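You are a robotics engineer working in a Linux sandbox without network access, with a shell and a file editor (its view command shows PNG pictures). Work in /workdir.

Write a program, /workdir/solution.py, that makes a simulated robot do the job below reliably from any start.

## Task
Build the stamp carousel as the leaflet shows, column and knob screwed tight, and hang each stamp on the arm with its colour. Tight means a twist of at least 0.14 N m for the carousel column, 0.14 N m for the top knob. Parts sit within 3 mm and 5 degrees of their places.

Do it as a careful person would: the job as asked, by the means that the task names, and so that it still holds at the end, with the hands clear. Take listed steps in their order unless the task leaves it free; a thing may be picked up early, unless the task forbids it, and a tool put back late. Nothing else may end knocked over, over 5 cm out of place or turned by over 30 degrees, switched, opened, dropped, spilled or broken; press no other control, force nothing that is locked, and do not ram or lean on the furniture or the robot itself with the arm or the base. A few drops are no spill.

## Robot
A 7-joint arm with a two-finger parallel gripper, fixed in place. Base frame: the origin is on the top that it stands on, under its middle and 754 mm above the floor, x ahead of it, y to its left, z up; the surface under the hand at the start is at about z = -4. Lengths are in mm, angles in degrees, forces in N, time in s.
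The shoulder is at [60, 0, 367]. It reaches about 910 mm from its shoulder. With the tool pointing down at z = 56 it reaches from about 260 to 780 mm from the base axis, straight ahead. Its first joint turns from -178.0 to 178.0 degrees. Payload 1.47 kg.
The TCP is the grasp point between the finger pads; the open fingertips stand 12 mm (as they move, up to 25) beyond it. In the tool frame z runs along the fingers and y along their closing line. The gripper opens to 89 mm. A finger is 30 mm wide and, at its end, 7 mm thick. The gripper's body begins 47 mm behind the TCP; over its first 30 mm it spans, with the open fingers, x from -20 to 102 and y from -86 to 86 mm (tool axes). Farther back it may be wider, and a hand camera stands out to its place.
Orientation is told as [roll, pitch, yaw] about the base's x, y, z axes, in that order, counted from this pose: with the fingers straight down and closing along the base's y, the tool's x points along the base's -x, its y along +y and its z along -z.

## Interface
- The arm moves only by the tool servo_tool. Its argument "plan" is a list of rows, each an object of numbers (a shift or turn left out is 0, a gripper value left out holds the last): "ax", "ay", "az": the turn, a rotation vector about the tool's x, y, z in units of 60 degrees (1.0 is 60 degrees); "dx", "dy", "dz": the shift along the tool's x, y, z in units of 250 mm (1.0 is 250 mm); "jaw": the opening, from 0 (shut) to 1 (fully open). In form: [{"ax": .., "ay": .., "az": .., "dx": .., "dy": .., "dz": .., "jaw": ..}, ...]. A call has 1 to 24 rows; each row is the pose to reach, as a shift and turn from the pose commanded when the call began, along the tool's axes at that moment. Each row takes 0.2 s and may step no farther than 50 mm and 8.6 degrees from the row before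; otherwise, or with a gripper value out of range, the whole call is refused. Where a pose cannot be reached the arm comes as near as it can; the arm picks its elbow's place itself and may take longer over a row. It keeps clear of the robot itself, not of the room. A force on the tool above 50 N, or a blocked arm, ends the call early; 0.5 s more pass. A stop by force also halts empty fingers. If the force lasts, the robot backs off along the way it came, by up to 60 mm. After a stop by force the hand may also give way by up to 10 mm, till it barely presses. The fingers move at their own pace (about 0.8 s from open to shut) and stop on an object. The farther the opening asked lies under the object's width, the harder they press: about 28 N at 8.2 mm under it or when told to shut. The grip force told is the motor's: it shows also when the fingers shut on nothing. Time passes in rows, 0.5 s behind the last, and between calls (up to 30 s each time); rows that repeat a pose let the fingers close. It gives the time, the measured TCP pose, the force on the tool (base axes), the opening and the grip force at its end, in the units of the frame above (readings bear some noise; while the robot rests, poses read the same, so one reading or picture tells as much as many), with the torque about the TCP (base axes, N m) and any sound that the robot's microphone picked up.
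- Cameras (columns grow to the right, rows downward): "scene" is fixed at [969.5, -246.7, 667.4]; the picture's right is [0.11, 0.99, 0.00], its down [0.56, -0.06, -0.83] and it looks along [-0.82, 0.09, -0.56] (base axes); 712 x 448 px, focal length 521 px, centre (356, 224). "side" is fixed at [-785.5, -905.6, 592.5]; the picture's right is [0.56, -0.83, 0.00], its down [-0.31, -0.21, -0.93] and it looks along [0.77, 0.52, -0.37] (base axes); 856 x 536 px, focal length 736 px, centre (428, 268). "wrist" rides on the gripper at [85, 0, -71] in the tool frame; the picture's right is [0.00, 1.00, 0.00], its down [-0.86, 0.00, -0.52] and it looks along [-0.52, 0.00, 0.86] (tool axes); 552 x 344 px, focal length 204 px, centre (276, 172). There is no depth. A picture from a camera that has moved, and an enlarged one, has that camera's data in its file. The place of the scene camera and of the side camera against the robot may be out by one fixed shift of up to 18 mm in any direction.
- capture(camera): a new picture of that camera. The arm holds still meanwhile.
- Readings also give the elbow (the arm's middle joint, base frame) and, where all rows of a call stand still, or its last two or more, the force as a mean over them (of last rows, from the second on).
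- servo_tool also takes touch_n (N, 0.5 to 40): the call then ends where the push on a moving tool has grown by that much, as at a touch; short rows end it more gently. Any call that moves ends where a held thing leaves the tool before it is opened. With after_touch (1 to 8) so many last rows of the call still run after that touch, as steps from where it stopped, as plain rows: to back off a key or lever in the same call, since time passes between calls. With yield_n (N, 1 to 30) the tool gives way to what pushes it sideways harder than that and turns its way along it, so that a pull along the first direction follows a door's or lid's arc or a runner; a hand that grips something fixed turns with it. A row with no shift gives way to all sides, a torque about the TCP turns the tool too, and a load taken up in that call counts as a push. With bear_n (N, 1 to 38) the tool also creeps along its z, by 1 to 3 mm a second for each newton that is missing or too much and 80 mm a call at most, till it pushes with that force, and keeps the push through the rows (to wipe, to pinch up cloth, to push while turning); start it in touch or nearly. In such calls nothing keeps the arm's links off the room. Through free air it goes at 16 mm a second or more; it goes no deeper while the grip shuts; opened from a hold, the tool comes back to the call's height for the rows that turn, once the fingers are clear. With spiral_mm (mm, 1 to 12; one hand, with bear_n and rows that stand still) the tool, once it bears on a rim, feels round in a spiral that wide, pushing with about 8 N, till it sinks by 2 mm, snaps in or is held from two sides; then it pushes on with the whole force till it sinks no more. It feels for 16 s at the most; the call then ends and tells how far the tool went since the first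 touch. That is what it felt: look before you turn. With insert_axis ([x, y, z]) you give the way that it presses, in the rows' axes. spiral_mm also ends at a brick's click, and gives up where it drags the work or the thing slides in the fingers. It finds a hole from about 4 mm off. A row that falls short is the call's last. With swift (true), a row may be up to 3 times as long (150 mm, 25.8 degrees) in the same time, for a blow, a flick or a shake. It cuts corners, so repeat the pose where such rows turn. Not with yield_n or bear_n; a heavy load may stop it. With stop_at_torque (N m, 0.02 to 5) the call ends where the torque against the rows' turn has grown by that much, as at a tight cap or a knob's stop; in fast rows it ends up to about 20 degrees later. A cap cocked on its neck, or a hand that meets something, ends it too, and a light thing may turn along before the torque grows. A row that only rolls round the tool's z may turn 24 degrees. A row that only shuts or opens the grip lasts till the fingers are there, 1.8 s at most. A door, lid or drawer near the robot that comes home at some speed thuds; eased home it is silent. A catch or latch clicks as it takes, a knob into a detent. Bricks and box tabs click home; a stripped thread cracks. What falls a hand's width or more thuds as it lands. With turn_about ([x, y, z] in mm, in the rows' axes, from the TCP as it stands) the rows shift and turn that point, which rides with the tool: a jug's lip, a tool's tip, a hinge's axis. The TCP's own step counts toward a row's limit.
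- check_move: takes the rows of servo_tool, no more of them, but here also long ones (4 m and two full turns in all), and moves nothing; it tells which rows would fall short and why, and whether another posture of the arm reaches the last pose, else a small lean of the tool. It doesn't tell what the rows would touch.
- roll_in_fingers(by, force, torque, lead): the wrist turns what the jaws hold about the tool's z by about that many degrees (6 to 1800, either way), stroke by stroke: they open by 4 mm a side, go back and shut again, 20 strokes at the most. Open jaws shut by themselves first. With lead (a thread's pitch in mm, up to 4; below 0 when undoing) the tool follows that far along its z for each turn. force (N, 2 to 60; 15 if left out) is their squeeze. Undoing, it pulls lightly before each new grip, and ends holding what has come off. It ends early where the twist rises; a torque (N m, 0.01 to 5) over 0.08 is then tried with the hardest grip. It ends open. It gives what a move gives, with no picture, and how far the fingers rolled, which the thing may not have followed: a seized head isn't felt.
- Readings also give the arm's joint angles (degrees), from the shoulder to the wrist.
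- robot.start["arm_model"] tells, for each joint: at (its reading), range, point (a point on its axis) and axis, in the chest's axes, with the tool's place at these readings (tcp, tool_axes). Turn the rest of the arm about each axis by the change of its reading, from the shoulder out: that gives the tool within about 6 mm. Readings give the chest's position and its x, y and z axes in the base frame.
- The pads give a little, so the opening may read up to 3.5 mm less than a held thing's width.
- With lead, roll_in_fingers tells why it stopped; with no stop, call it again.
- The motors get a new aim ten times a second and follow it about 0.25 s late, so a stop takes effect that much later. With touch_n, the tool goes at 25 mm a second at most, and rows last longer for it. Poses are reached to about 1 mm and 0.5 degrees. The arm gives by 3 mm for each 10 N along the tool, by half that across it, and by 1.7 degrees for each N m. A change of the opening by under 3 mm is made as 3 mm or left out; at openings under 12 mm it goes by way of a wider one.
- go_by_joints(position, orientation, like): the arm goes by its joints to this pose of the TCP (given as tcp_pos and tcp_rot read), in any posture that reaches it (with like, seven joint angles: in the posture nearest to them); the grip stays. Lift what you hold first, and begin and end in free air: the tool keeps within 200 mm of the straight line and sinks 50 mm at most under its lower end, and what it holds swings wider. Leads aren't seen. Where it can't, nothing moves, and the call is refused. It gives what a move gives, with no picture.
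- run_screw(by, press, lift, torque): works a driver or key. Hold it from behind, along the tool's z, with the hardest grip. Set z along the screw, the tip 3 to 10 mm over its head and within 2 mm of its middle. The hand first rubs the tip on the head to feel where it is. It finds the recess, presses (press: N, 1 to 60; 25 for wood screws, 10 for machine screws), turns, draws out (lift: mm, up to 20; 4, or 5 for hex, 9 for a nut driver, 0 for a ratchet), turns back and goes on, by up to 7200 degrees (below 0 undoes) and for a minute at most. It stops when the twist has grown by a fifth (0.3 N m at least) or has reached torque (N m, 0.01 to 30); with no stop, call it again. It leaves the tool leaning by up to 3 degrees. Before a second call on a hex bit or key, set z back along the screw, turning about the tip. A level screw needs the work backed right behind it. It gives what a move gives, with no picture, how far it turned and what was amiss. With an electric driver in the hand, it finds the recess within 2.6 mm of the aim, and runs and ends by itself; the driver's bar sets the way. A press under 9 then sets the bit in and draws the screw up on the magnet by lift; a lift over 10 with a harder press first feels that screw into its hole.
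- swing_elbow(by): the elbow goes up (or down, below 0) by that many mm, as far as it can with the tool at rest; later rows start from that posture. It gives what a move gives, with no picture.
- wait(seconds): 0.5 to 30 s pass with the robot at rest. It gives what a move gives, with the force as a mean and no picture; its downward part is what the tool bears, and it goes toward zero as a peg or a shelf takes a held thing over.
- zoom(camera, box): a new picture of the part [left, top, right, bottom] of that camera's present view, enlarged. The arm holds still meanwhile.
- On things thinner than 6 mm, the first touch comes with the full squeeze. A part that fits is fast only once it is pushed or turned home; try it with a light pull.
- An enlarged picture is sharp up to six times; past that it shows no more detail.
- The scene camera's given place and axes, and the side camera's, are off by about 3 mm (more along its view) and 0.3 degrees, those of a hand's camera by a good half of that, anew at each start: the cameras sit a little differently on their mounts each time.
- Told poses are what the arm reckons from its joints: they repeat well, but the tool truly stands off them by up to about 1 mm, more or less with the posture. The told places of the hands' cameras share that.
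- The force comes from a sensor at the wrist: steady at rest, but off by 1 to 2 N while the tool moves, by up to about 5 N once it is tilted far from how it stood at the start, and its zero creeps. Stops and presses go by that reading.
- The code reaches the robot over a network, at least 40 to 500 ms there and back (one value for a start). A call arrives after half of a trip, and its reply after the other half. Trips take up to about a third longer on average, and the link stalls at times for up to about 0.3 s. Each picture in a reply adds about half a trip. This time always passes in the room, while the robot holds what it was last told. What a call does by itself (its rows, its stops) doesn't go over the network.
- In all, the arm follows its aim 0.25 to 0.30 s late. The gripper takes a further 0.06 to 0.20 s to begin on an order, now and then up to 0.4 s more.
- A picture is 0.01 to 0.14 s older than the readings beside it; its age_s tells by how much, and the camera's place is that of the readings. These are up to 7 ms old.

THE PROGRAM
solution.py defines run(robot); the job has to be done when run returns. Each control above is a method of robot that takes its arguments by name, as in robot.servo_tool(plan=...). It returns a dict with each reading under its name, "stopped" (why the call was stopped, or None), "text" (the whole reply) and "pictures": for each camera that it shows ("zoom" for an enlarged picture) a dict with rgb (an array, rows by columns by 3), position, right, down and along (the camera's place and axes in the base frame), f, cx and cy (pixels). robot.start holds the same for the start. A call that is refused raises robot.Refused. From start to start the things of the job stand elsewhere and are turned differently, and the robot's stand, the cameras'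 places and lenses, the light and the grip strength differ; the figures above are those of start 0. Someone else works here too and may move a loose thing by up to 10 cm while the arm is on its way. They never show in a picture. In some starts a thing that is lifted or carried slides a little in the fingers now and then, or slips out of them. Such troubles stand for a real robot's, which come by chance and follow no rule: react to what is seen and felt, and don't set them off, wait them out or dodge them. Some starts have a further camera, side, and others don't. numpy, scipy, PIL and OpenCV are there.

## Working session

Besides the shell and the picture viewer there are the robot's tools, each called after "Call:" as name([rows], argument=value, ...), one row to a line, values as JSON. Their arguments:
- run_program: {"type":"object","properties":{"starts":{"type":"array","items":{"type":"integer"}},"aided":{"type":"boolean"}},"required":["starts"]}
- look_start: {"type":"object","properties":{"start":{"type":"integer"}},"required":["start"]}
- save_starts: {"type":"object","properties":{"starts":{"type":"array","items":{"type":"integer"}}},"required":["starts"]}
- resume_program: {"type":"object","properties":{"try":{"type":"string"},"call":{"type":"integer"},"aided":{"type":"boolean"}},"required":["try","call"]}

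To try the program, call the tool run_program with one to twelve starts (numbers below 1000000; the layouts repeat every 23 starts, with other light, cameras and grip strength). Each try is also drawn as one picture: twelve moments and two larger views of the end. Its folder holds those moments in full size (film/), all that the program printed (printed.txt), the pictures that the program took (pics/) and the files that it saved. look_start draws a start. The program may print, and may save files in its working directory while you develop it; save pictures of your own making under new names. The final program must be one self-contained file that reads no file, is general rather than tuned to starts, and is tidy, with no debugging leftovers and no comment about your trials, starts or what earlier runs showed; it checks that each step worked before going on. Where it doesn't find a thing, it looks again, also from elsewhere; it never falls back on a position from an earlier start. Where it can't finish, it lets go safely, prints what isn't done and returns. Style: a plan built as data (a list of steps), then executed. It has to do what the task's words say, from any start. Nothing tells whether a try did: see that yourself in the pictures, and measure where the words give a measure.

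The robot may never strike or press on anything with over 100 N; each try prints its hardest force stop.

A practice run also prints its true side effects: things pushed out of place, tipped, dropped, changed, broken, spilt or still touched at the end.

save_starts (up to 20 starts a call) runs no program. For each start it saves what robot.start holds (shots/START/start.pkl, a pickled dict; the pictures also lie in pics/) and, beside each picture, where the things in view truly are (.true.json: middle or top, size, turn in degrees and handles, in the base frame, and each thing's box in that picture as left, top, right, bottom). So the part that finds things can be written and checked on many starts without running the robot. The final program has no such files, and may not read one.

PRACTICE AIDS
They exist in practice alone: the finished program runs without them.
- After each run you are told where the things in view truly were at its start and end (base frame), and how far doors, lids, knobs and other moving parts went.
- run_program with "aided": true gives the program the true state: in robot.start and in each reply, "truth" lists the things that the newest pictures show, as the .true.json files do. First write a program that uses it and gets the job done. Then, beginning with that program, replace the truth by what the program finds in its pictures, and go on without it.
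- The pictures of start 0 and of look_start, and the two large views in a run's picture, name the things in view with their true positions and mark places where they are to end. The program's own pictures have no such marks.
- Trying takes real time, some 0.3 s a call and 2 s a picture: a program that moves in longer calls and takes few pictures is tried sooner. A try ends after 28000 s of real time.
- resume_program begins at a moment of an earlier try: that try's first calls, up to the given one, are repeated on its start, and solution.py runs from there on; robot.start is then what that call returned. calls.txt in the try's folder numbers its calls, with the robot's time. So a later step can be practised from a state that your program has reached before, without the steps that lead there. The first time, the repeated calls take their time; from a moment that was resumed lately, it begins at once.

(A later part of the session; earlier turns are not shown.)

```bash
cd /workdir && cat src/60_planner.py
```

```text
# ---------------------------------------------------------------- choosing grips and routes

CRUISE = 315.0        # over the desk: the lowest point of hand and load on the way from place to place
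LOOKOUT_HEIGHT = 440.0
RISES = (255, 110)    # the same where they leave the vertical over a place
LIFT = 24.0           # by which a part is taken off the desk or its peg
LEANS = (0, 10, -10, 20, -20, 30, -30, 35, -35, 40, -40, 45, -45, -50, -55)
SWIVELS = (0, 25, -25, 50, -50, 75, -75)
OPENING = 14.0        # how much wider than a part the fingers open
FIRST_TURN = 100.0    # that starts a thread
STROKE = 175.0        # of the wrist between two grips on a thread


def holds_for(shape, lean):
    """Poses of the tool in the frame of the part that it grips, from all round."""
    headings = np.arange(0, 360, 90 if shape.seat else 15)
    shift = shape.grip_shift * np.clip(lean / 35, -1, 1)
    return pose_at(shape.grip_height * UP) @ hand_axes(headings, lean) @ pose_at((-shift, 0, -fingertip(shape.width)))


def holds_for_fallen(shape, pose, leans, at=None, rolls=(0,), headings=(0, 180)):
    """The same for a part that has fallen over: the fingers' lowest corner reaches under its axis, near the ground.

    They take it at that height on its axis. The hand leans along its heading and rolls across it.
    """
    centre = carry(pose, (at or shape.handle) * UP)
    height = centre[2] - carry(pose, shape.cloud)[:, 2].min()
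    headings = np.add(bearing(-pose[:3, 2]), headings if tilt_of(pose) < 150 else range(0, 360, 30))
    holds = []
    for heading, lean, roll in grid(headings, leans, rolls):
        frame = pose_at(centre, heading * UP) @ pose_at(turn=(roll, 0, 0))
        width = shape.width_in(inv(pose) @ frame @ FINGERS_DOWN)
        depth = height - max(4.5, 3 + (width / 2 + OPENING) * np.sin(np.radians(abs(roll))))
        corner = np.array([15 * np.clip(lean / 20, -1, 1), 0, fingertip(width)])
        holds.append(inv(pose) @ frame @ pose_at(-depth * UP) @ hand_axes(0, lean) @ pose_at(-corner))
    return np.array(holds)


def way_in(name):
    """The poses by which a part comes to its place, in the frame of that place."""
    if name in FORKS:
        outside = 21 + SHAPES[name].radius
        return pose_at([(outside, 0, 16), (0, 0, 16), (0, 0, 12)])
    if name in THREAD_LENGTH:
        turns = spin(np.linspace(0, -FIRST_TURN, 4)[[0, 0, 1, 2, 3]])
        return shifted(turns, np.outer(THREAD_LENGTH[name] + np.array([12, 0, 0, 0, 0]), UP))
    return pose_at([(0, 0, COLUMN_TOP - STACK[name] + 10), (0, 0, 0)])


def way_down(grips):
    """The tool's poses by which open fingers come down to these grips."""
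    closing = grips[..., :3, 1]
    return np.stack([shifted(grips, 60 * unit(UP - closing * closing[..., 2:])), grips], -3)


def way_up(part, grips):
    """The tool's poses by which a part is lifted; one that lies under the robot's plate is also drawn out."""
    points, aside = part.cloud[:, :2], np.zeros(3)
    depths = np.c_[points - PLATE[0, :2], PLATE[1, :2] - points] + 12
    depths = depths[depths.min(1) > 0].max(0, initial=0)
    aside[depths.argmin() % 2] = depths.min() * np.sign(depths.argmin() - 1.5)
    return shifted(grips[..., None, :, :], [LIFT * UP, LIFT * UP + aside][:1 + depths.any()])


@dataclass
class Route:
    """The tool's poses from high over a place down to the work and up again."""

    cost: float = np.inf
    hold: np.ndarray = None
    poses: np.ndarray = None
    joints: np.ndarray = None  # at the first pose
    shortcut: tuple = ()       # the tool's poses on a low way that stands in for the first two


def cheapest(routes):
    return min(routes, key=lambda route: route.cost, default=Route())


def cheap(routes):
    """The few routes that are about as good as the best."""
    routes = sorted(routes, key=lambda route: route.cost)
    return [route for route in routes[:4] if route.cost < routes[0].cost + 3]


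class Planner:
    def __init__(self, start, scene):
        self.chain, self.scene = Chain(start), scene
        self.axis = self.chain.shoulder * (1, 1, 0)
        self.bounds = self.homes = None
        self.shunned = []  # postures from which the present step has failed
        plate = np.concatenate([grid(np.linspace(*PLATE[:, 0], across), np.linspace(*PLATE[:, 1], along), PLATE[1:, 2])
                                for across, along in ((5, 70), (60, 5))])
        trunk = self.axis + circle(70, np.arange(110, 440, 20)[:, None], np.arange(0, 360, 15)).reshape(-1, 3)
        self.body = np.r_[plate, trunk]

    def start_afresh(self):
        self.shunned, self.chain.daring = [], 0

    def note_bounds(self):
        """The room is known to be free over the ground that the parts and the robot stand on."""
        ground = np.concatenate([self.body, *(part.cloud for part in self.scene.known())])
        self.bounds = ConvexHull(ground[:, :2]).equations
        self.homes = np.array([part.middle for part in self.scene.known() if part.shape.seat or part.name in FORKS])

    def lookout(self, azimuth, radius, lean):
        """A high pose to look from."""
        pose = shifted(hand_axes(azimuth, lean), self.axis + circle(radius, LOOKOUT_HEIGHT, azimuth))
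        return self.postures(pose[None, None])[0]

    def lookouts_over(self, point):
        way = (point - self.axis)[:2]
        routes = [self.lookout(np.clip(bearing(way) + aside, -135, 105), np.clip(norm(way), 380, 540), -20)
                  for aside in (0, 22, -22, 45, -45)]
        return [route for route in routes if np.isfinite(route.cost)]

    def lookouts(self, parts):
        """Where to look for the parts from, and whether to look thoroughly there."""
        for part in parts:
            if part.pose is not None and not part.quality:
                yield from zip(self.lookouts_over(part.middle), (False, True, True))
        for azimuth in range(-105, 71, 35):
            yield self.lookout(azimuth, 430, -30), False
        for azimuth in range(88, -130, -35):
            yield self.lookout(azimuth, 530, -30), True
        for azimuth in range(-130, 106, 39):
            yield self.lookout(azimuth, 380, -12), True

    def postures(self, paths, carousel=None, joints=None):
        """For each path the arm's least awkward way to follow it, starting from joints if they are given."""
        if not len(paths):
            return []
        if joints is None:
            goals = np.repeat(paths, len(SWIVELS), 0)
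            first, worst = self.chain.solve(goals[:, 0], swivel=np.tile(SWIVELS, len(paths)))
        else:
            goals, first, worst = paths, np.tile(joints, (len(paths), 1)), np.zeros(len(paths))
        joints = first.copy()
        for k in range(1, goals.shape[1]):
            left = np.isfinite(worst)
            if left.any():
                joints[left], cost = self.chain.advance(goals[left, k], joints[left])
                worst[left] = np.maximum(worst[left], cost + self.forearm_crowding(joints[left], carousel))
        for joints in self.shunned:
            alike = abs(first - joints) < (20, 20, 20, 20, 30, 30, 40)
            worst += 2 * alike[:, :6].all(1) + 2 * alike.all(1)
        picks = worst.reshape(len(paths), -1).argmin(1) + np.arange(0, len(goals), len(goals) // len(paths))
        return [Route(worst[k], None, goals[k], first[k]) for k in picks]

    def cost_from(self, joints, route):
        """How awkward a route is from another posture than its own."""
        return self.postures(route.poses[None], self.obstacles(())[0], joints)[0].cost

    def obstacles(self, but, ahead=()):
        """Points on all but the parts named: on the carousel, with the parts in ahead on it, and on the rest."""
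        carousel, rest = [np.zeros((0, 3))], [self.body]
        for part in self.scene.known():
            cloud = carry(self.scene.place_of(part.name), part.shape.cloud) if part.name in ahead else part.cloud
            if part.name not in but:
                (carousel if part.mounted or part.name in ("foot", *ahead) else rest).append(cloud)
        return np.concatenate(carousel), np.concatenate(rest)

    @staticmethod
    def clearance(poses, boxes, points, limit=20):
        """For each row of poses how near the boxes that ride on them come to the points."""
        nearest = np.full(len(poses), float(limit))
        low, high = boxes[:, 0].min(0) - limit, boxes[:, 1].max(0) + limit
        for k, row in enumerate(poses):
            swept = carry(row, grid(*np.c_[low, high])).reshape(-1, 3)
            local = carry(inv(row), points[np.all((points > swept.min(0)) & (points < swept.max(0)), 1)])
            local = local[np.all((local > low) & (local < high), -1)][:, None]
            nearest[k] = norm(local - np.clip(local, boxes[:, 0], boxes[:, 1]), axis=-1).min(initial=limit)
        return nearest

    def overreach(self, points):
        """Grows as points lie out over unknown ground, low enough to meet something there."""
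        heights = points[..., 2] - self.scene.level
        beyond = np.max(points[..., :2] @ self.bounds[:, :2].T + self.bounds[:, 2], -1) - 15 - 0.15 * heights
        return np.maximum(beyond, 0) * (heights < 290) / 15

    def forearm_crowding(self, joints, carousel):
        """Grows as the forearm comes near the carousel or reaches out over unknown ground."""
        elbow, wrist = self.chain.forward(joints)[1][:, 3:5].swapaxes(0, 1)
        room = (length_to_segment(carousel[::4, None], elbow, wrist).min(0, initial=999) - 65) / 30
        overreach = self.overreach(np.linspace(elbow, wrist, 5) - 35 * UP).max(0)
        return np.where(room > 0, 4 * np.clip(1 - room, 0, 1) ** 2 + overreach, np.inf)

    def crowding(self, part, holds, paths, obstacles):
        """The same for the hand and its load, which meets the carousel in the middle of its path."""
        if not len(paths):
            return np.zeros(0)
        steps = np.linspace(0, 1, 7)[1:, None, None]
        tools = (paths[:, :-1, None] + steps * np.diff(paths, axis=1)[:, :, None]).reshape(len(paths), -1, 4, 4)
        loads, shape, (carousel, rest) = tools @ inv(holds)[:, None], part.shape, obstacles
        width = shape.width_in(holds[0])
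        boxes = np.r_[hand_boxes(width + OPENING), finger_boxes(width)[::4]]
        corners = carry(tools, np.concatenate([grid(*box.T) for box in boxes]))
        hand = self.clearance(tools, boxes, np.r_[carousel, rest, self.scene.board])
        load = np.minimum(self.clearance(loads, shape.boxes, rest),
                          self.clearance(np.r_["1", loads[:, :6], loads[:, -6:]], shape.boxes, carousel))
        cost = 8 * (1 - hand / 20) ** 4 + 12 * (1 - load / 20) ** 6 + self.overreach(corners).max((1, 2))
        return np.where((hand > 1.5) & (corners[..., 2].min((1, 2)) > self.scene.level + 1.5), cost, np.inf)

    def routes(self, part, holds, works, ahead=(), moving=()):
        """A route for each hold, given the tool's poses at the work."""
        obstacles, routes = self.obstacles((part.name, *moving), ahead), [Route() for _ in holds]
        floor = self.scene.level + np.maximum(holds[:, 2, 3], 30)
        for toll, rise in enumerate(RISES):
            above = works[:, [0, -1]].copy()
            above[..., 2, 3] = np.maximum(above[..., 2, 3] + 20, (floor + rise)[:, None])
            outward = (carry(above, (0, 0, -200)) - self.axis) * (1, 1, 0)
            top = shifted(above, unit(outward) * np.clip(norm(outward, axis=-1, keepdims=True), 380, 530) - outward)
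            top[..., 2, 3] = (floor + CRUISE)[:, None]
            paths = np.concatenate([top[:, :1], above[:, :1], works, above[:, 1:], top[:, 1:]], 1)
            left = np.flatnonzero((tilt_of(works[:, 0]) > 110) & [route.cost > 4 for route in routes])
            costs = self.crowding(part, holds[left], paths[left], obstacles) + 1.5 * toll
            left, costs = left[np.isfinite(costs)], costs[np.isfinite(costs)]
            for k, cost, route in zip(left, costs, self.postures(paths[left], obstacles[0])):
                routes[k] = cheapest([routes[k], Route(route.cost + cost, holds[k], route.poses, route.joints)])
        return routes

    def to_grip(self, part, holds, ahead=()):
        grips = part.pose @ holds
        return self.routes(part, holds, np.concatenate([way_down(grips), way_up(part, grips)], 1), ahead)

    def to_place(self, part, holds, ahead=()):
        return self.routes(part, holds, self.scene.place_of(part.name) @ way_in(part.name) @ holds[:, None], ahead)

    def low_way(self, part, hold, start, end, points):
        """The tool's poses straight from start to over end, rising only as hand and load must to clear the points."""
        way, floor = between(start, end, np.linspace(0, 1, 7)), self.scene.level + hold[2, 3]
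        height = np.clip(start[2, 3], floor + LIFT, floor + RISES[0])
        for pose, onward in itertools.pairwise(way):
            leg = between(pose, onward, np.linspace(0, 1, 5))[None]
            for height in np.arange(height, floor + RISES[0] + 35, 35):
                leg[..., 2, 3] = height
                if (self.clearance(leg @ inv(hold), part.shape.boxes, points) > 15
                        and self.clearance(leg, hand_boxes(part.shape.width), points) > 12):
                    break
            pose[2, 3] = height
        way[-1, 2, 3] = max(height, end[2, 3])
        return way

    def with_shortcuts(self, part, leads, routes, joints=None):
        """The routes with shortcuts that go on from the tool's ways in leads."""
        if not routes:
            return []
        carousel, rest = self.obstacles([part.name])
        points = np.r_[carousel, rest, self.scene.board]
        holds, works = np.array([route.hold for route in routes]), np.array([route.poses[2:] for route in routes])
        ways = np.array([self.low_way(part, *ends, points) for ends in zip(holds, leads[:, -1], works[:, 0])])
        costs = self.crowding(part, holds, ways, (carousel[:0], points)) + (ways - leads[:, -1:])[..., 2, 3].mean(1) / 60
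        arms = self.postures(np.concatenate([leads, ways, works], 1), carousel, joints)
        return [Route(route.cost + arm.cost + cost, route.hold, route.poses, arm.joints, (*way,))
                if cost < 10 and np.isfinite(arm.cost) else Route()
                for route, way, cost, arm in zip(routes, ways, costs, arms)]

    def to_deliver(self, part, hold):
        """The routes by which a part in the fingers goes to its place; a round one may arrive turned any way."""
        turns = spin([0] if part.shape.seat else np.arange(0, 360, 15))
        return self.to_place(part, turns @ hold) if part.shape.by_handle(hold) else []

    def to_carry(self, part, hold, tool, joints):
        """The best of them that has a shortcut from this pose and posture."""
        routes = cheap(self.to_deliver(part, hold))
        return cheapest(self.with_shortcuts(part, np.tile(tool, (len(routes), 1, 1, 1)), routes, joints))

    def to_fetch_for_shortcut(self, part, route):
        """Of the grips with the lean of a route, the one from which the part has the best shortcut."""
        holds = spin(np.arange(0, 360, 90 if part.shape.seat else 15)) @ route.hold
        takes, places = self.to_grip(part, holds), self.to_place(part, holds)
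        pairs = zip(takes, places) if part.shape.seat else itertools.product(takes, cheap(places))
        pairs = [(take, place) for take, place in pairs if take.cost + place.cost < route.cost + 3]
        leads = np.array([take.poses[:-2] for take, _ in pairs])
        onward = self.with_shortcuts(part, leads, [place for _, place in pairs])
        best = cheapest(Route(take.cost + way.cost, take.hold, take.poses, way.joints)
                        for (take, _), way in zip(pairs, onward))
        return best if np.isfinite(best.cost) else route

    def over_leans(self, part, routes_for):
        """The best of the routes that holds of any lean have, upright ones first."""
        best = Route()
        for lean in LEANS:
            toll = abs(lean) / 12
            if best.cost < toll + 2.5:
                break
            route = cheapest(routes_for(holds_for(part.shape, lean)))
            route.cost += toll
            best = cheapest([best, route])
        return best

    def to_take(self, part):
        """The best route to a grip that brings a part to its place, or else nearer to that."""
        if tilt_of(part.pose) < 60:
            if part.shape.seat:
                self.choose_yaw()
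            route = self.to_fetch(part)
            return self.to_fetch_for_shortcut(part, route) if np.isfinite(route.cost) else self.to_shift(part)
        if part.shape is SPACER:
            ends = part.pose, part.pose @ pose_at(SPACER.height * UP, (180, 0, 0))
            part.pose = min(ends, key=lambda pose: self.to_pick_up(replace(part, pose=pose)).cost)
        return self.to_pick_up(part)

    def to_pick_up(self, part):
        """The best route to a fallen part: from beyond its handle, so that it can be stood up, or else any way."""
        shape, best = part.shape, Route()
        styles = ({}, {"at": 8, "rolls": span(shape.radius, shape.radius)},
                  {"rolls": (-shape.width / 2, shape.width / 2)}, {"at": shape.height / 2, "headings": (90, 270)})
        for toll, style in enumerate(styles[:1 if tilt_of(part.pose) > 150 else 3 + (shape.height < FULL_GAP)]):
            holds = holds_for_fallen(shape, part.pose, span(55, 5), **style)
            for route, slant in zip(self.to_grip(part, holds), tilt_of(holds @ FINGERS_DOWN)):
                route.cost += toll + (np.clip(slant, 45, 75) if shape.by_handle(holds[0]) else 75) / 3
                best = cheapest([best, route])
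            if best.cost < 30:
                break
        return best

    def to_set_down(self, part, hold):
        """The best route to put a load where a part has stood: upright, or else ready to be stood up."""
        shape, around = part.shape, np.concatenate([*self.obstacles([part.name]), self.scene.board])
        homes = self.homes * (1, 1, 0) + self.scene.level * UP
        options = [(np.eye(4), [hold])]
        if shape.tilts:
            lying = shape.stances([min(shape.tilts, key=lambda tilt: abs(tilt - 90))])[0]
            options += [(lying, [spin(-bearing(hold[:3, 2])) @ hold, holds_for_fallen(shape, lying, [-42])[0]])]
        for stance, holds in options:
            rests = shifted(spin(np.arange(0, 360, 20)) @ stance, homes[:, None]).reshape(-1, 4, 4)
            rests = rests[self.clearance(rests[:, None], shape.boxes, around) > 10]
            visits = [self.routes(part, np.tile(hold, (len(rests), 1, 1)), way_down(rests @ hold)) for hold in holds]
            costs = np.sum([[route.cost for route in routes] for routes in visits], 0)
            if np.isfinite(costs).any():
                return visits[0][costs.argmin()]
        return Route()

    def to_fetch(self, part, ahead=()):
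        """The best route to a grip with which the part also goes to its place."""
        def routes_for(holds):
            onward = np.array([route.cost for route in self.to_place(part, holds, ahead)])
            if np.isinf(onward.min()):
                return [Route()]
            routes = self.to_grip(part, holds, ahead)
            for route, cost in zip(routes, onward):
                route.cost += cost if part.shape.seat else onward.min()
            return routes
        return self.over_leans(part, routes_for)

    def to_shift(self, part):
        """The best route to any grip on a part; a hanging stamp is taken above its fork."""
        rise = STAMP_HANGS_AT + 7 - part.shape.grip_height if part.mounted else 0
        return self.over_leans(part, lambda holds: self.to_grip(part, raised(holds, rise)))

    def to_turn(self, part):
        """The best route to turn a part on its thread, at a height that suits the whole thread."""
        holds = holds_for(part.shape, 0)
        if part.shape is COLUMN:
            holds[:, 2, 3] = COLUMN.height + THREAD_LENGTH["column"] + 2 - PALM
        else:
            holds = raised(holds, -2)
        grips = self.scene.place_of(part.name) @ holds
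        strokes = grips[:, None] @ spin(np.linspace(0, STROKE, 7)[1:])
        return cheapest(self.routes(part, holds, np.concatenate([way_down(grips), strokes], 1)))

    def to_push_round(self, wheel, angle):
        """The best route to turn a wheel with the open fingers astride one of its forks."""
        stamps = [name for name in FORKS if FORKS[name][0] == wheel.name]
        stamp, axis = self.scene.parts[stamps[0]], self.scene.foot.pose
        play = np.degrees((wheel.shape.width + OPENING - FORK_WIDTH) / 2 / (wheel.shape.seat + 2))
        turns = axis @ spin(np.linspace(0, angle + np.copysign(play, angle), 7)[1:]) @ inv(axis)
        places = np.array([self.scene.place_of(name) for name in stamps])

        def routes_for(holds):
            holds = np.tile(raised(holds[::len(holds) // 2], -7), (len(places), 1, 1))
            grips = np.repeat(places, 2, 0) @ holds
            works = np.concatenate([way_down(grips), turns @ grips[:, None]], 1)
            return self.routes(stamp, holds, works, moving=(wheel.name, *stamps))
        return self.over_leans(stamp, routes_for)

    def turn_to_hang(self, stamp):
        """How far a stamp's wheel has to turn to bring its fork within easy reach."""
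        scene, wheel, costs = self.scene, self.scene.parts[FORKS[stamp.name][0]], {}
        yaw, mounted = scene.yaws[wheel.name], [part.name for part in scene.known() if part.mounted]
        for angle in (0, 45, -45, -90, 90):
            toll = 1 + self.to_push_round(wheel, angle).cost / 4 if angle else 0
            scene.yaws[wheel.name] = yaw + angle
            costs[angle] = toll + self.over_leans(stamp, lambda holds: self.to_place(stamp, holds, mounted)).cost
            scene.yaws[wheel.name] = yaw
            if costs[angle] < 7:
                break
        return min(costs, key=costs.get)

    def choose_yaw(self):
        """Turns the places of the loose wheels by the quarter turns that make them easiest to bring there.

        No arm of the large wheel is to point at the robot, and the small wheel had best lie as the large one does.
        """
        scene, costs = self.scene, {}
        loose = [wheel for wheel in ARM_COLOURS if not scene.parts[wheel].mounted]
        bound = "large wheel" not in loose
        yaw = scene.yaws["large wheel"] if bound else bearing(scene.foot.middle - self.axis) + 45
        for turn in (0, 90, -90, 180):
            scene.yaws.update(dict.fromkeys(loose, yaw + turn))
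            routes = [self.to_fetch(scene.parts[wheel], ORDER[:ORDER.index(wheel)]) for wheel in loose]
            costs[yaw + turn] = bound * abs(turn) / 10 + routes[0].cost + sum(min(route.cost, 20) for route in routes[1:])
        scene.yaws.update(dict.fromkeys(loose, min(costs, key=costs.get)))
        P('YAW', {round(k): round(v) if v < 999 else v for k, v in costs.items()})  #DEV
```

```bash
cd /workdir && cat src/70_builder.py src/80_plan.py; cat dev/hooks.py dev/inject.py; cat mk lg sm tb st
```

```text
# ---------------------------------------------------------------- the work

SNUG, TIGHT_ENOUGH, TIGHT = 0.07, 0.16, 0.21  # twists in N m
CARRY_PACE = 20.0  # mm a row


class Builder:
    """Carries out the steps of the plan. Each one raises Trouble unless it has worked, and may be tried again."""

    def __init__(self, robot):
        self.arm = Arm(robot)
        self.scene = Scene(Camera(self.arm))
        self.planner = Planner(robot.start, self.scene)
        self.load = self.hold = None  # the part in the fingers, and the tool's pose in its frame
        self.route = Route(joints=self.arm.joints)
        self.way_out = [raised(self.arm.pose, max(0, LOOKOUT_HEIGHT - self.arm.pose[2, 3]))]

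    # -- moving

    def try_move(self, path, **options):
        arrived = self.arm.follow(path, **options)
        self.track_load()
        return arrived

    def move(self, path, **options):
        if not self.try_move(path, **options):
            raise Trouble(self.arm.hitch)

    def track_load(self):
        part = self.load
        if part is None:
            return
        part.pose = self.arm.pose @ inv(self.hold)
        if self.arm.gap < 4:
            self.load, place = None, self.scene.place_of(part.name)
            if norm((part.pose - place)[:2, 3]) < 12:
                part.mounted, part.pose = True, place
            else:
                self.scene.lose(part)
            raise Trouble(f"the {part.name} slipped out of the fingers")

    def leave(self):
        """Goes up from the work to travelling height."""
        while path := [pose for pose in self.way_out if pose[2, 3] > self.arm.pose[2, 3] - 4]:
            if self.try_move(path):
                break
            if self.arm.reading["stopped"]:
                raise Trouble(self.arm.hitch)
            self.way_out = path[1:]
        self.way_out = []
        if self.load is None and self.arm.gap < FULL_GAP - 3:
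            self.arm.set_gap(FULL_GAP)

    def change_posture(self, route, stride):
        """Goes by the joints to the first pose of a route, so many degrees at a time; tells whether it got there."""
        start, goal = self.arm.joints, route.poses[0]
        stages = np.linspace(start, route.joints, 2 + int(abs(route.joints - start)[:6].max() / stride))[1:]
        poses = self.planner.chain.forward(stages)[0]
        poses[:, 2, 3] = np.maximum(poses[:, 2, 3], min(goal[2, 3], self.arm.pose[2, 3]))
        for pose, joints in zip([*poses[:-1], goal], stages):
            arrived = self.arm.take_posture(pose, joints)
            self.track_load()
            if self.arm.hitch:
                raise Trouble(self.arm.hitch)
        return arrived

    def travel(self, route):
        """Goes to the first pose of a route, in its posture, or else most of the way along its shortcut."""
        if np.isinf(route.cost):
            self.planner.chain.daring += 0.15
            raise Trouble("there is no free way within the arm's reach")
        self.route = route
        if route.shortcut:
            self.move(route.shortcut[:-2], pace=CARRY_PACE)
            return
        self.leave()
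        if not self.change_posture(route, 60) and not self.change_posture(route, 20):
            self.move(route.poses[:1])
            if np.isinf(self.planner.cost_from(self.arm.joints, route)):
                raise Trouble("the arm cannot take the posture for its route")

    def reach(self, parts, plan_route):
        """Gets over the place of a route that is still free when the hand is there."""
        for _ in range(4):
            self.find(parts)
            self.travel(plan_route())
            if self.scene.review(self.route.poses[3][:3, 3], self.load):
                return
        raise Trouble("things keep changing places")

    def descend(self, part):
        """Goes down the route to the last pose before the work on a part."""
        route = self.route
        if self.load is None:
            self.arm.set_gap(part.shape.width_in(route.hold) + OPENING)
        way = [*(route.shortcut[-2:] or route.poses[1:2]), route.poses[2]]
        if not self.arm.can_follow([*way, *route.poses[3:]]):
            raise Trouble("the arm would fall short on its route")
        self.hold, self.way_out = route.hold, list(route.poses[2::-1])
        self.move(way, pace=CARRY_PACE if route.shortcut else 45)

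    def rise(self):
        """Goes straight up from the end of the work, to where that can be seen."""
        self.way_out = list(self.route.poses[-2:])
        self.move([raised(self.arm.aim, 65)], pace=20)

    # -- looking

    def confirm(self, part):
        """Tells whether a part that showed only faintly stays in place when seen from another side."""
        if part.quality < SURE:
            P('CONFIRM', part.name, '%.2f' % part.quality)  #DEV
            part.quality = SURE
            for lookout in self.planner.lookouts_over(part.middle):
                if norm((lookout.poses[0] @ self.scene.camera.mount)[:3, 3] - part.seen_from) > 120:
                    self.travel(lookout)
                    if self.scene.in_view(part):
                        part.quality = SURE * self.scene.stays(part, CONFIRMED)
                        P('CONFIRMED', part.quality)  #DEV
                        if part.quality:
                            break
        return part.quality > 0

    def find(self, parts):
        """Looks for those of the parts that are missing, from one lookout after another."""
        lookouts = self.planner.lookouts(parts)
        while not all(part.quality for part in parts) or not all(map(self.confirm, parts)):
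            route, thorough = next(lookouts, (None, None))
            if route is None:
                raise Trouble("not found: " + ", ".join(part.name for part in parts if not part.quality))
            if np.isfinite(route.cost):
                self.travel(route)
                self.scene.glance(thorough)
        for part in parts:
            self.scene.settle(part)

    def check_hold(self):
        """Sees how the load sits in the fingers; tells whether it showed."""
        part = self.load
        if not part.shape.by_handle(self.hold):
            return False
        frame = part.pose @ pose_at(part.shape.handle * UP, (bearing(self.hold[:3, 1]) + 90) * UP)
        sighting = self.scene.sight(part, IN_FINGERS, frame)
        if sighting.quality < FOUND:
            slid = self.scene.sight(part, SLID_IN_FINGERS, frame)
            sighting = slid if slid.quality > sighting.quality + 0.1 else sighting
        if sighting.quality > 0.4:
            self.hold = inv(sighting.pose) @ sighting.view.tool
            self.track_load()
        return sighting.quality > 0.4

    def check_mounted(self, parts, gauges):
        """Sees where the carousel stands, by the gauges, and that the parts are on it, as far as any view shows them."""
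        scene, exposed = self.scene, []
        for lookout in [None, *self.planner.lookouts_over(scene.foot.middle)[::-1]]:
            if lookout:
                self.travel(lookout)
            gauges = [gauge for gauge in gauges if not scene.measure_carousel(scene.parts[gauge])]
            parts = [part for part in parts if gauges or not scene.measure(part)]
            exposed = [part for part in parts if part in exposed or scene.in_view(part, 0.35)]
            if not parts and not gauges:
                break
        if gauges or exposed:
            scene.lose(scene.foot if gauges else exposed[0])
            raise Trouble(f"the {gauges[0] if gauges else exposed[0].name} does not show in its place")

    # -- handling

    def open_round(self, part):
        self.arm.set_gap(part.shape.width_in(self.hold) + OPENING)

    def shut_on(self, part):
        self.arm.set_gap(0)
        gap = self.arm.gap
        if abs(gap - part.shape.width_in(self.hold)) > 3.5:
            self.open_round(part)
            raise Trouble(f"the fingers shut to {gap} mm, which is not the width of the {part.name}")

    def grip(self, part):
        """Goes down the route and takes a part, with a look at it before each move."""
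        self.descend(part)
        if self.scene.measure(part):
            near, grip = way_down(part.pose @ self.hold)
            self.way_out[0] = near
            if not self.try_move([near, grip], pace=5, touch_n=6) and apart(self.arm.pose, grip)[0] > 3:
                raise Trouble(self.arm.hitch)
            if self.scene.measure(part) and norm(carry(part.pose - grip @ inv(self.hold), carry(self.hold, 20 * UP))[:2]) < 6:
                self.shut_on(part)
                self.load = part
                return
        if not part.mounted:
            part.quality = 0
        raise Trouble(f"the {part.name} is not where it was")

    def bring(self, part):
        """Fetches a part to the carousel; gives the tool's poses that take it the rest of the way."""
        def to_place():
            route = self.planner.to_carry(part, self.hold, self.arm.aim, self.arm.joints) if fetch else Route()
            if route.shortcut and self.arm.can_follow([*route.shortcut, *route.poses[2:]]):
                return route
            return cheapest(self.planner.to_deliver(part, self.hold))

        fetch = self.load is not part
        if fetch:
            self.put_aside()
            self.reach([self.scene.foot, part], lambda: self.planner.to_take(part))
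            self.grip(part)
            lift = way_up(part, self.arm.aim)
            self.way_out = [*lift, *self.route.poses[-2:]]
            self.move(lift, pace=10)
        if not cheap(self.planner.to_deliver(part, self.hold)):
            self.put_aside()
            raise Trouble(f"the {part.name} cannot go to its place as it was held")
        self.reach([self.scene.foot], to_place)
        self.descend(part)
        if not self.check_hold():
            raise Trouble(f"the {part.name} does not show in the fingers")
        if apart(self.hold, self.route.hold)[1] > 8:
            raise Trouble(f"the {part.name} has turned in the fingers")
        if not self.scene.confirm_carousel():
            raise Trouble("the carousel is not where it was")
        way = self.scene.place_of(part.name) @ way_in(part.name) @ self.hold
        self.move(way[:1], pace=10)
        self.way_out[0] = way[0]
        return way

    def let_go(self, mounted=True):
        """Leaves the load where it is."""
        part, self.load = self.load, None
        self.open_round(part)
        part.mounted = mounted
        if mounted:
            part.pose = self.scene.place_of(part.name)
        self.rise()

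    def put_aside(self):
        """Sets the load, if there is one, down on the desk."""
        part = self.load
        if part is None:
            return
        self.reach([], lambda: self.planner.to_set_down(part, self.hold))
        self.descend(part)
        rest = self.route.poses[3] @ inv(self.hold)
        self.check_hold()
        if self.try_move(way_down(raised(rest, -10) @ self.hold), pace=2, touch_n=3):
            raise Trouble(f"the {part.name} does not meet the desk")
        self.let_go(mounted=False)

    def shift_stamp(self, part, place):
        """Takes a hanging stamp by its head and moves it to a place close by; its wheel follows."""
        self.travel(self.planner.to_shift(part))
        self.grip(part)
        self.try_move([shifted(self.arm.aim, (place - part.pose)[:3, 3] * (1, 1, 0))], pace=1, touch_n=4)
        self.let_go()

    # -- turning

    def turn_wheel(self, name, angle):
        """Pushes a wheel round, anticlockwise, with the open fingers astride one of its forks."""
        wheel = self.scene.parts[name]
        self.reach([self.scene.foot], lambda: self.planner.to_push_round(wheel, angle))
        planned = self.scene.place_of(name)
        self.descend(wheel)
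        if not self.scene.measure_carousel(wheel):
            raise Trouble(f"the {name} does not show in its place")
        self.try_move(self.scene.place_of(name) @ inv(planned) @ self.route.poses[2:-2], pace=4, turn_pace=3, touch_n=6)
        self.rise()
        self.check_mounted([], [name])
        P('TURNED', name, angle, yaw_of(inv(planned) @ self.scene.place_of(name)))  #DEV

    def swing_back(self, part, start):
        self.open_round(part)
        self.arm.roll(30 - (yaw_of(inv(start) @ self.arm.aim) + 30) % 360)
        self.move([start], pace=5)

    def run_down(self, part, start):
        """Turns a part along its thread until it is snug; gives the start of a stroke, centred by feel."""
        for _ in range(int(THREAD_LENGTH[part.name] / THREAD_PITCH * 360 / STROKE) + 4):
            idle = self.arm.force
            self.shut_on(part)
            free = self.arm.roll(STROKE, 8, THREAD_PITCH, stop_at_torque=SNUG)
            start = shifted(start, (self.arm.force - idle) * GIVE * (0.7, 0.7, 0))
            self.swing_back(part, start)
            if not free:
                return start
        raise Trouble(f"the {part.name} turns without getting snug")

    def wrench(self, part, start):
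        """Twists a snug part while bearing down on it, so that the foot stays put; gives the twist reached."""
        self.arm.rest()
        idle_force, idle_twist, twists = self.arm.force, self.arm.twist, [0]
        if part.shape is COLUMN:
            if self.try_move([raised(start, -14)], pace=0.7, touch_n=3):
                raise Trouble("the palm does not meet the column")
            self.arm.bear(idle_force + 10 * UP)
        self.shut_on(part)
        gripped = self.arm.pose
        for press in np.linspace(15, 30, 10):
            if (self.arm.force - idle_force)[2] < press - 4 and apart(gripped, self.arm.pose)[0] < 2.5:
                self.arm.bear(idle_force + press * UP)
            self.arm.roll(3 + 50 * (TIGHT - twists[-1]), 3)
            twists.append(self.arm.twist - idle_twist)
            loose = len(twists) > 3 and max(twists) < SNUG
            if loose or twists[-1] >= TIGHT or TIGHT_ENOUGH + 0.01 < twists[-1] <= twists[-2]:
                break
        P('TWIST', np.round(twists, 2))  #DEV
        self.try_move([shifted(self.arm.aim, (self.arm.pose - self.arm.aim)[:3, 3])])
        self.swing_back(part, start)
        return max(twists)

    # -- the steps

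    def survey(self):
        self.leave()
        if not self.scene.camera.calibrate():
            self.travel(self.planner.lookout(bearing(self.arm.pose[:3, 3]) - 20, 430, 0))
            raise Trouble("the fingers do not show in the hand camera")
        self.find(list(self.scene.parts.values()))
        self.scene.note_board()
        self.planner.note_bounds()

    def start_thread(self, name):
        part = self.scene.parts[name]
        if not part.mounted:
            on_stud = self.bring(part)[1]
            self.arm.rest()
            hanging = self.arm.force[2]
            if self.try_move([raised(on_stud, -5)], pace=1, touch_n=3):
                raise Trouble(f"the {name} met nothing")
            axis = self.scene.place_of(name)
            pressed = raised(on_stud, (self.arm.pose - on_stud)[2, 3] - 1.8)
            self.try_move(axis @ spin(np.linspace(0, -FIRST_TURN, 16)) @ inv(axis) @ pressed)
            seated = raised(self.arm.aim, (self.arm.pose - self.arm.aim)[2, 3])
            self.try_move([raised(seated, 3.5)])
            self.arm.rest()
            pull = hanging - self.arm.force[2]
            self.try_move([seated])
            P('PULL', pull, 'height', (part.pose - self.scene.place_of(name))[2, 3])  #DEV
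            if pull < 2:
                raise Trouble(f"the thread of the {name} has not caught")
            self.let_go()
        self.check_mounted([part], [])

    def tighten(self, name):
        part = self.scene.parts[name]
        self.reach([self.scene.foot], lambda: self.planner.to_turn(part))
        self.descend(part)
        if not self.scene.measure(part):
            raise Trouble(f"the {name} does not show in its place")
        start = self.route.poses[3].copy()
        start[:2, 3] = carry(part.pose, part.shape.height * UP)[:2]
        self.move(way_down(start), pace=5, touch_n=8)
        twist = self.wrench(part, self.run_down(part, start))
        self.move([raised(self.arm.aim, 95 if part.shape is COLUMN else 65)], pace=20)
        self.check_mounted([], [name if part.shape is COLUMN else "small wheel"])
        if twist < TIGHT_ENOUGH:
            raise Trouble(f"the {name} takes a twist of only {twist:.2f} N m")

    def slide_on(self, name):
        part = self.scene.parts[name]
        if not part.mounted:
            over, seat = self.bring(part)
            self.try_move([raised(over, -24)], pace=1.2, touch_n=4)
            for _ in range(4):
                if self.arm.hitch:
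                    self.arm.feel_down()
                self.try_move([raised(self.arm.aim, (seat - self.arm.aim)[2, 3])], pace=4, touch_n=6)
                if self.arm.pose[2, 3] < seat[2, 3] + 3:
                    break
            else:
                raise Trouble(f"the {name} sticks on the column")
            self.let_go()
        self.check_mounted([part], [])
        self.check_mounted([], [name if part.shape.seat else "column"])

    def hang(self, name):
        part, wheel = self.scene.parts[name], FORKS[name][0]
        if not part.mounted:
            if self.load is None and (angle := self.planner.turn_to_hang(part)):
                self.turn_wheel(wheel, angle)
            inside = self.bring(part)[1]
            self.move([inside], pace=3, touch_n=4)
            self.way_out.insert(0, inside)
            tips = carry(self.hold, grid((-15, 15), [0], [fingertip(part.shape.width)]))
            seat = raised(self.scene.place_of(name), max(0, STAMP_HANGS_AT + 1 - tips[:, 2].min()))
            if not self.try_move([seat @ self.hold], pace=1.5, touch_n=3):
                self.move([raised(self.arm.aim, 1)])
            self.let_go()
        self.check_mounted([part], [wheel])
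        place = self.scene.place_of(name)
        P('HUNG', name, (inv(place) @ part.pose)[:3, 3], np.round(list(self.scene.yaws.values()), 1))  #DEV
        if norm((part.pose - place)[:2, 3]) > 2.5:
            self.shift_stamp(part, place)
            raise Trouble(f"the {name} was off its seat")

    def inspect(self):
        """Sees that all stamps still hang and that the wheels' arms lie over each other, and mends that."""
        scene, stamps = self.scene, [self.scene.parts[name] for name in FORKS]
        for stamp in stamps:
            if not stamp.mounted:
                self.hang(stamp.name)
        self.find([scene.foot])
        self.travel(self.planner.lookouts_over(scene.foot.middle)[0])
        self.check_mounted(stamps, list(ARM_COLOURS))
        lag = wrapped(scene.yaws["large wheel"] - scene.yaws["small wheel"])
        P('LAG', lag)  #DEV
        if abs(lag) > 3:
            self.turn_wheel("small wheel", np.clip(lag, -90, 90))
            raise Trouble("the wheels were out of line")

    def withdraw(self):
        self.put_aside()
        self.leave()


# ---------------------------------------------------------------- the plan

TRIES = 9


@dataclass(frozen=True)
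class Step:
    text: str
    action: object
    arguments: tuple = ()


def build_plan():
    """The leaflet's steps in its order, with a look round before and after."""
    plan = [Step("find the parts", Builder.survey)]
    for name in ORDER:
        if name in THREAD_LENGTH:
            actions = {"screw on": Builder.start_thread, "tighten": Builder.tighten}
        else:
            actions = {"hang": Builder.hang} if name in FORKS else {"slide on": Builder.slide_on}
        plan += [Step(f"{verb} the {name}", action, (name,)) for verb, action in actions.items()]
    return plan + [Step("inspect the carousel", Builder.inspect), Step("take the hand away", Builder.withdraw)]


def attempt(builder, step):
    """Tries a step until it has worked, now and then with a new grip; gives the last trouble if it never has."""
    builder.planner.start_afresh()
    for tried in range(TRIES):
        P('STEP', step.text.replace(' the ', ' '))  #DEV
        try:
            if tried % 3 == 0:
                builder.put_aside()
            step.action(builder, *step.arguments)
            return None
        except (Trouble, builder.arm.robot.Refused) as error:
            trouble = error
            P('TROUBLE', trouble); print(step.text, '-', str(trouble)[:70])  #DEV
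            builder.planner.shunned.append(builder.route.joints)
    return trouble


def run(robot):
    builder, plan = Builder(robot), build_plan()
    for done, step in enumerate(plan):
        if _skip(builder, done): continue  #DEV
        trouble = attempt(builder, step)
        if trouble:
            print(f"Stopped: {trouble}.")
            print("Not done:", "; ".join(step.text for step in plan[done:-1] or [step]))
            attempt(builder, plan[-1])
            return
import time as _t, pickle as _pk
_L=open('log.txt','w'); _T0=_t.time(); _S={}
np.set_printoptions(precision=2,suppress=True,linewidth=200)
def P(*a): print('%4.0f'%(_t.time()-_T0),*a,file=_L,flush=True)
def _nm(sh): return {LARGE_STAMP:'Lstamp',SMALL_STAMP:'Sstamp'}.get(sh) or next((k for k,v in SHAPES.items() if v is sh),'fingers')
def _ps(p): return '%s tilt %.1f yaw %.1f'%(p[:3,3].round(1),tilt_of(p),yaw_of(p))
def _wrap(cls,name,after=None,before=None):
    f=cls.__dict__[name]; st=isinstance(f,staticmethod); f=getattr(cls,name)
    def g(*a,**k):
        if before: before(*a,**k)
        r=f(*a,**k)
        if after: after(r,*a,**k)
        return r
    setattr(cls,name,staticmethod(g) if st else g)
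_N=[0]; _FITS=[]; _ERR=[]
class _Rob:
    def __init__(s,r): s._r=r; s.start=_ST['start'] if _ST else r.start; s.Refused=r.Refused
    def __getattr__(s,n):
        f=getattr(s._r,n)
        def g(**k):
            _N[0]+=1
            try: r=f(**k)
            except s._r.Refused as e: _N[0]-=1; P('  #%d'%_N[0],n,'REFUSED',str(e)[:150],{a:np.round(b).tolist() for a,b in k.items() if a not in('plan','camera')}); raise
            if r.get('pictures') and 'truth' in r: _S['truth']=r['truth']
            if n=='check_move':
                if 'fall short' in r['text']: P('  #%d'%_N[0],'check',r['text'][:300].replace('\n',' '))
            elif 'tcp_pos' in r:
                P('  #%d'%_N[0],n[:5],'t',r['time'],r['tcp_pos'],'F',r.get('mean force',r['force']),'Tz',r['ft_torque'][2],'gap',r['finger_gap'],np.round(r['joint angles']).astype(int).tolist(),
                  {a:b for a,b in k.items() if a in('touch_n','stop_at_torque','bear_n')} or '',('STOP '+r['stopped'][:140]) if r['stopped'] else '',{a:r[a] for a in r if not a.startswith('stopped') and a not in('stopped','text','time','tcp_pos','tcp_rot','force','ft_torque','finger_gap','gripper_force','joint angles','elbow','chest position','chest axes','pictures','truth','mean force') and 'allow' not in a} or '')
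            return r
        return g
def _tr(shape,r):
    T=[t for t in _S.get('truth',()) if 'centre' in t and {'Lstamp':'stamp','Sstamp':'stamp'}.get(_nm(shape),_nm(shape)) in t['name']]
    if not T: return ''
    m=carry(r.pose,shape.middle); t=min(T,key=lambda t:norm(t['centre']-m))
    _S['tr']='E %s tt %s'%((m-t['centre']).round(1),t.get('tilt'))+(' ty %s'%t['yaw'] if shape.seat else '')
    return _S['tr']
def _fit(r,v,shape,pose,play,others=(),frame=None):
    P('    fit #%d'%_N[0],_nm(shape),'q %.2f'%r.quality,_ps(r.pose),_tr(shape,r))
    _FITS.append((_N[0],_nm(shape),v.tool,inv(v.tool)@v.camera,_S['arm'].gap,pose,play,[(o.name,o.pose) for o in others],frame,r.pose,r.quality,_S.get('tag')))
_wrap(View,'fit',lambda *a,**k:None if _S.get('loc') else _fit(*a,**k))
_wrap(View,'locate',lambda *a,**k:(_S.pop('loc'),_fit(*a,**k)),lambda *a,**k:_S.__setitem__('loc',1))
_wrap(Arm,'servo',lambda r,a,*x,**k:_ERR.append((_N[0],a.aim,a.pose,a.force)))
_wrap(Arm,'take_posture',lambda r,a,g,j:_ERR.append((-_N[0],g,a.pose,a.force)))
_wrap(Arm,'__init__',lambda r,a,rob:_S.__setitem__('arm',a))
_wrap(Scene,'examine',before=lambda s,tr,spot,r:P('   examine',_nm(tr[0][0]),spot.round(),r))
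_wrap(Scene,'enter',lambda r,s,v,sh,sg,o:P('   ENTER',r,[p.name for p in s.parts.values() if p.quality==sg.quality]))
_run=run
def run(robot):
    try: _run(_Rob(robot))
    except Exception:
        import traceback; P(traceback.format_exc()); raise
    finally: _pk.dump(_ERR,open('err.pkl','wb')); _pk.dump(_FITS,open('fits.pkl','wb')); P('END cpu',_t.process_time())
def _route(r,pl,part,*a):
    if not a: P('  route',part.name,'cost %.1f'%r.cost,*(('lean %.0f'%np.degrees(np.arcsin(-r.hold[2,0])),r.joints.round()) if r.cost<99 else ()))
_wrap(Planner,'to_take',_route); _wrap(Planner,'to_set_down',lambda r,pl,part,h:(P('SETDOWN'),_route(r,pl,part))); _wrap(Planner,'to_turn',_route)
_wrap(Builder,'check_hold',lambda r,b:P('HOLD',b.load.name,carry(inv(b.hold),b.load.shape.handle*UP)-carry(inv(_S['h']),b.load.shape.handle*UP),'turn',turn_of(inv(b.hold)@_S['h']),'q %.2f'%_FITS[-1][10],_S.get('tr','')),lambda b:_S.__setitem__('h',b.hold))
_wrap(Camera,'calibrate',lambda r,c:P('CAL',r,(c.mount-c.told_mount)[:3,3]))

import os as _os
_ST=_pk.load(open('/workdir/runs/'+_RESUME,'rb')) if _RESUME else None
def _skip(b,k):
    sc=b.scene; c=sc.camera
    if k>=_UNTIL: return True
    if _ST and k<_ST['k']: return True
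    if _ST and k==_ST['k']:
        for n,(po,q,m) in _ST['parts'].items(): p=sc.parts[n]; p.pose,p.quality,p.mounted=po,q,m
        sc.yaws,sc.board,c.mount,b.planner.bounds,b.planner.homes,b.way_out,b.arm.aim,b.arm.reading=_ST['rest']; _N[0]=_ST['n']
    _pk.dump(dict(k=k,n=_N[0],start=b.arm.robot.start,parts={n:(p.pose,p.quality,p.mounted) for n,p in sc.parts.items()},
       rest=(sc.yaws,sc.board,c.mount,b.planner.bounds,b.planner.homes,b.way_out,b.arm.aim,{a:v for a,v in b.arm.reading.items() if a!='pictures'})),open('s%d.pkl'%k,'wb'))
    P('STATE',k,'call',_N[0])
_wrap(Planner,'to_carry',lambda r,pl,part,*a:P('  carry cost %.1f'%r.cost,*(('h %.0f'%(r.shortcut[0][2,3]-r.hold[2,3]),) if r.shortcut else ())))
_wrap(Planner,'to_push_round',lambda r,pl,part,a:_route(r,pl,part))

_otravel=Builder.travel
def _travel(b,route):
    if 'drops' not in _S:
        _S['rng']=rng=np.random.default_rng(int(b.scene.camera.first['rgb'].sum()))
        _S['drops']=[*rng.choice(list(FORKS),3,replace=False),*rng.choice(['column','large wheel','small wheel','knob','spacer'],1)]
    if route.shortcut and b.load.name in _S['drops']:
        _S['drops'].remove(b.load.name); k=_S['rng'].integers(1,6)
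        b.route=route; b.move(route.shortcut[:k],pace=CARRY_PACE)
        d,a=apart(b.arm.aim,route.shortcut[k]); n=int(max(d/20,a/8))+1
        rows=b.arm.rows(inv(b.arm.aim)@between(b.arm.aim,route.shortcut[k],np.arange(1,n+1)/n))
        for r in rows[-3:]: r['jaw']=(b.load.shape.width+7)/89
        b.arm.reading=b.arm.robot.servo_tool(plan=rows[:24]); b.arm.aim=b.arm.pose; b.track_load()
        P('INJECT',b.load.name,b.load.middle); print('INJECT',b.load.name,b.load.middle.round())
        b.arm.set_gap(0); b.track_load()
    return _otravel(b,route)
Builder.travel=_travel
_of=Builder.find
def _find(b,parts):
    if _S.get('nf') in [p.name for p in parts if not p.quality]: raise Trouble('not found')
    try: _of(b,parts)
    except Trouble as e: _S['nf']=str(e)[11:]; raise
Builder.find=_find
_oatt=attempt
def attempt(b,step):
    t=_oatt(b,step)
    if t and 'hang' in step.text: print('FAILED',step.text); FORKS.pop(step.arguments[0]); return None
    return t
_print=print; _seen=set()
def print(*a,**k):
    s=' '.join(map(str,a))
    if k or (s not in _seen and 'slipped' not in s): _print(*a,**k)
    _seen.add(s)
# mk [resume-state] [until-step]
(cat src/*.py; echo "_RESUME='$1'; _UNTIL=${2:-99}"; cat dev/hooks.py) > solution.py
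python -m pyflakes solution.py 2>/dev/null | head; python -m py_compile solution.py
#!/bin/bash
# lg run from-pattern count
sed -n "/$2/,\$p" runs/$1/log.txt | sed "s/  */ /g; s/, /,/g; s/{\"joints allow.*}//; s/stopped in row/row/; s/the force on the tool changed by as much as was as.*/touch/; s/\[ /[/g" | sed "s|^ *[0-9]* ||; s|servo t [0-9.]* ||" | cut -c1-${4:-170} | head -${3:-40}
#!/bin/bash
# sm PREFIX PATTERN [width]: grep all runs with that prefix
for d in runs/$1_*; do echo "== $d $(grep -c . $d/log.txt) $(grep STEP $d/log.txt | tail -1)"; grep -E "$2" $d/log.txt | sed 's/  */ /g; s/\[ /[/g; s/, /,/g; s/stopped in row/row/; s/the force on the tool changed.*/touch/; s/the torque grew.*/torque/; s/; the commanded.*//' | cut -c1-${3:-140}; done
#!/bin/bash
# tr RUN before after [nth trouble] [width]
n=$(grep -n TROUBLE runs/$1/log.txt | sed -n "${4:-1}p" | cut -d: -f1)
sed -n "$((n-$2)),$((n+$3))p" runs/$1/log.txt | sed 's/  */ /g; s/, /,/g; s/\[ /[/g; s/^ *[0-9]* //; s/servo t [0-9.]* //; s/stopped in row/row/; s/the force on the tool changed.*/touch/; s/Tz [-0-9.]* //' | cut -c1-${5:-125}
#!/bin/bash
# one line per run: twists, confirmations, lag, turned, troubles
for d in runs/$1_*; do echo "${d#runs/} $(grep -E 'TWIST|CONFIRM|LAG|TURNED|FEEL|END' $d/log.txt | sed -E 's/^ *[0-9]+ //; s/TWIST.* ([0-9.]+) *\]/T\1/; s/CONFIRMED (.*)/=\1/; s/CONFIRM (...).* ([0-9.]+)/\1\2/; s/(LAG -?[0-9]+\..).*/\1/; s/TURNED (.).*wheel (-?[0-9]+)[.0-9]* (-?[0-9]+).*/\1\2>\3/; s/FEEL.*/feel/; s/END cpu ([0-9]+).*/cpu\1/' | tr '\n' ' ')"; done
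```

```bash
cd /workdir && ls runs | grep 032; grep -n -E "TROUBLE|INJECT|STEP screw on knob" runs/032_start130/log.txt | head -40; ls runs/032_start130 | head -40
```

```text
032_start130
032_start148
318: 297 INJECT green stamp [428.58  -3.47 159.29]
320: 297 TROUBLE the green stamp slipped out of the fingers
481: 476 TROUBLE not found: green stamp
483: 477 TROUBLE not found
485: 477 TROUBLE not found
487: 477 TROUBLE not found
489: 478 TROUBLE not found
491: 478 TROUBLE not found
493: 479 TROUBLE not found
495: 479 TROUBLE not found
508: 494 TROUBLE the blue stamp is not where it was
634: 657 STEP screw on knob
651: 678 INJECT knob [287.1  366.69  66.95]
653: 678 TROUBLE the knob slipped out of the fingers
654: 678 STEP screw on knob
690: 737 TROUBLE the thread of the knob has not caught
691: 737 STEP screw on knob
698: 747 TROUBLE the knob has turned in the fingers
699: 747 STEP screw on knob
702: 749 TROUBLE there is no free way within the arm's reach
703: 749 STEP screw on knob
711: 759 TROUBLE the knob has turned in the fingers
712: 759 STEP screw on knob
746: 806 TROUBLE the knob does not show in its place
756: 812 TROUBLE the knob does not show in its place
766: 818 TROUBLE the knob does not show in its place
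776: 825 TROUBLE the knob does not show in its place
786: 832 TROUBLE the knob does not show in its place
796: 838 TROUBLE the knob does not show in its place
806: 844 TROUBLE the knob does not show in its place
817: 852 TROUBLE the knob does not show in its place
827: 859 TROUBLE the knob does not show in its place
calls.txt
err.pkl
film
film.png
fits.pkl
log.txt
pics
printed.txt
s0.pkl
s1.pkl
s10.pkl
s11.pkl
s2.pkl
s3.pkl
s4.pkl
s5.pkl
s6.pkl
s7.pkl
s8.pkl
s9.pkl
solution.py
```

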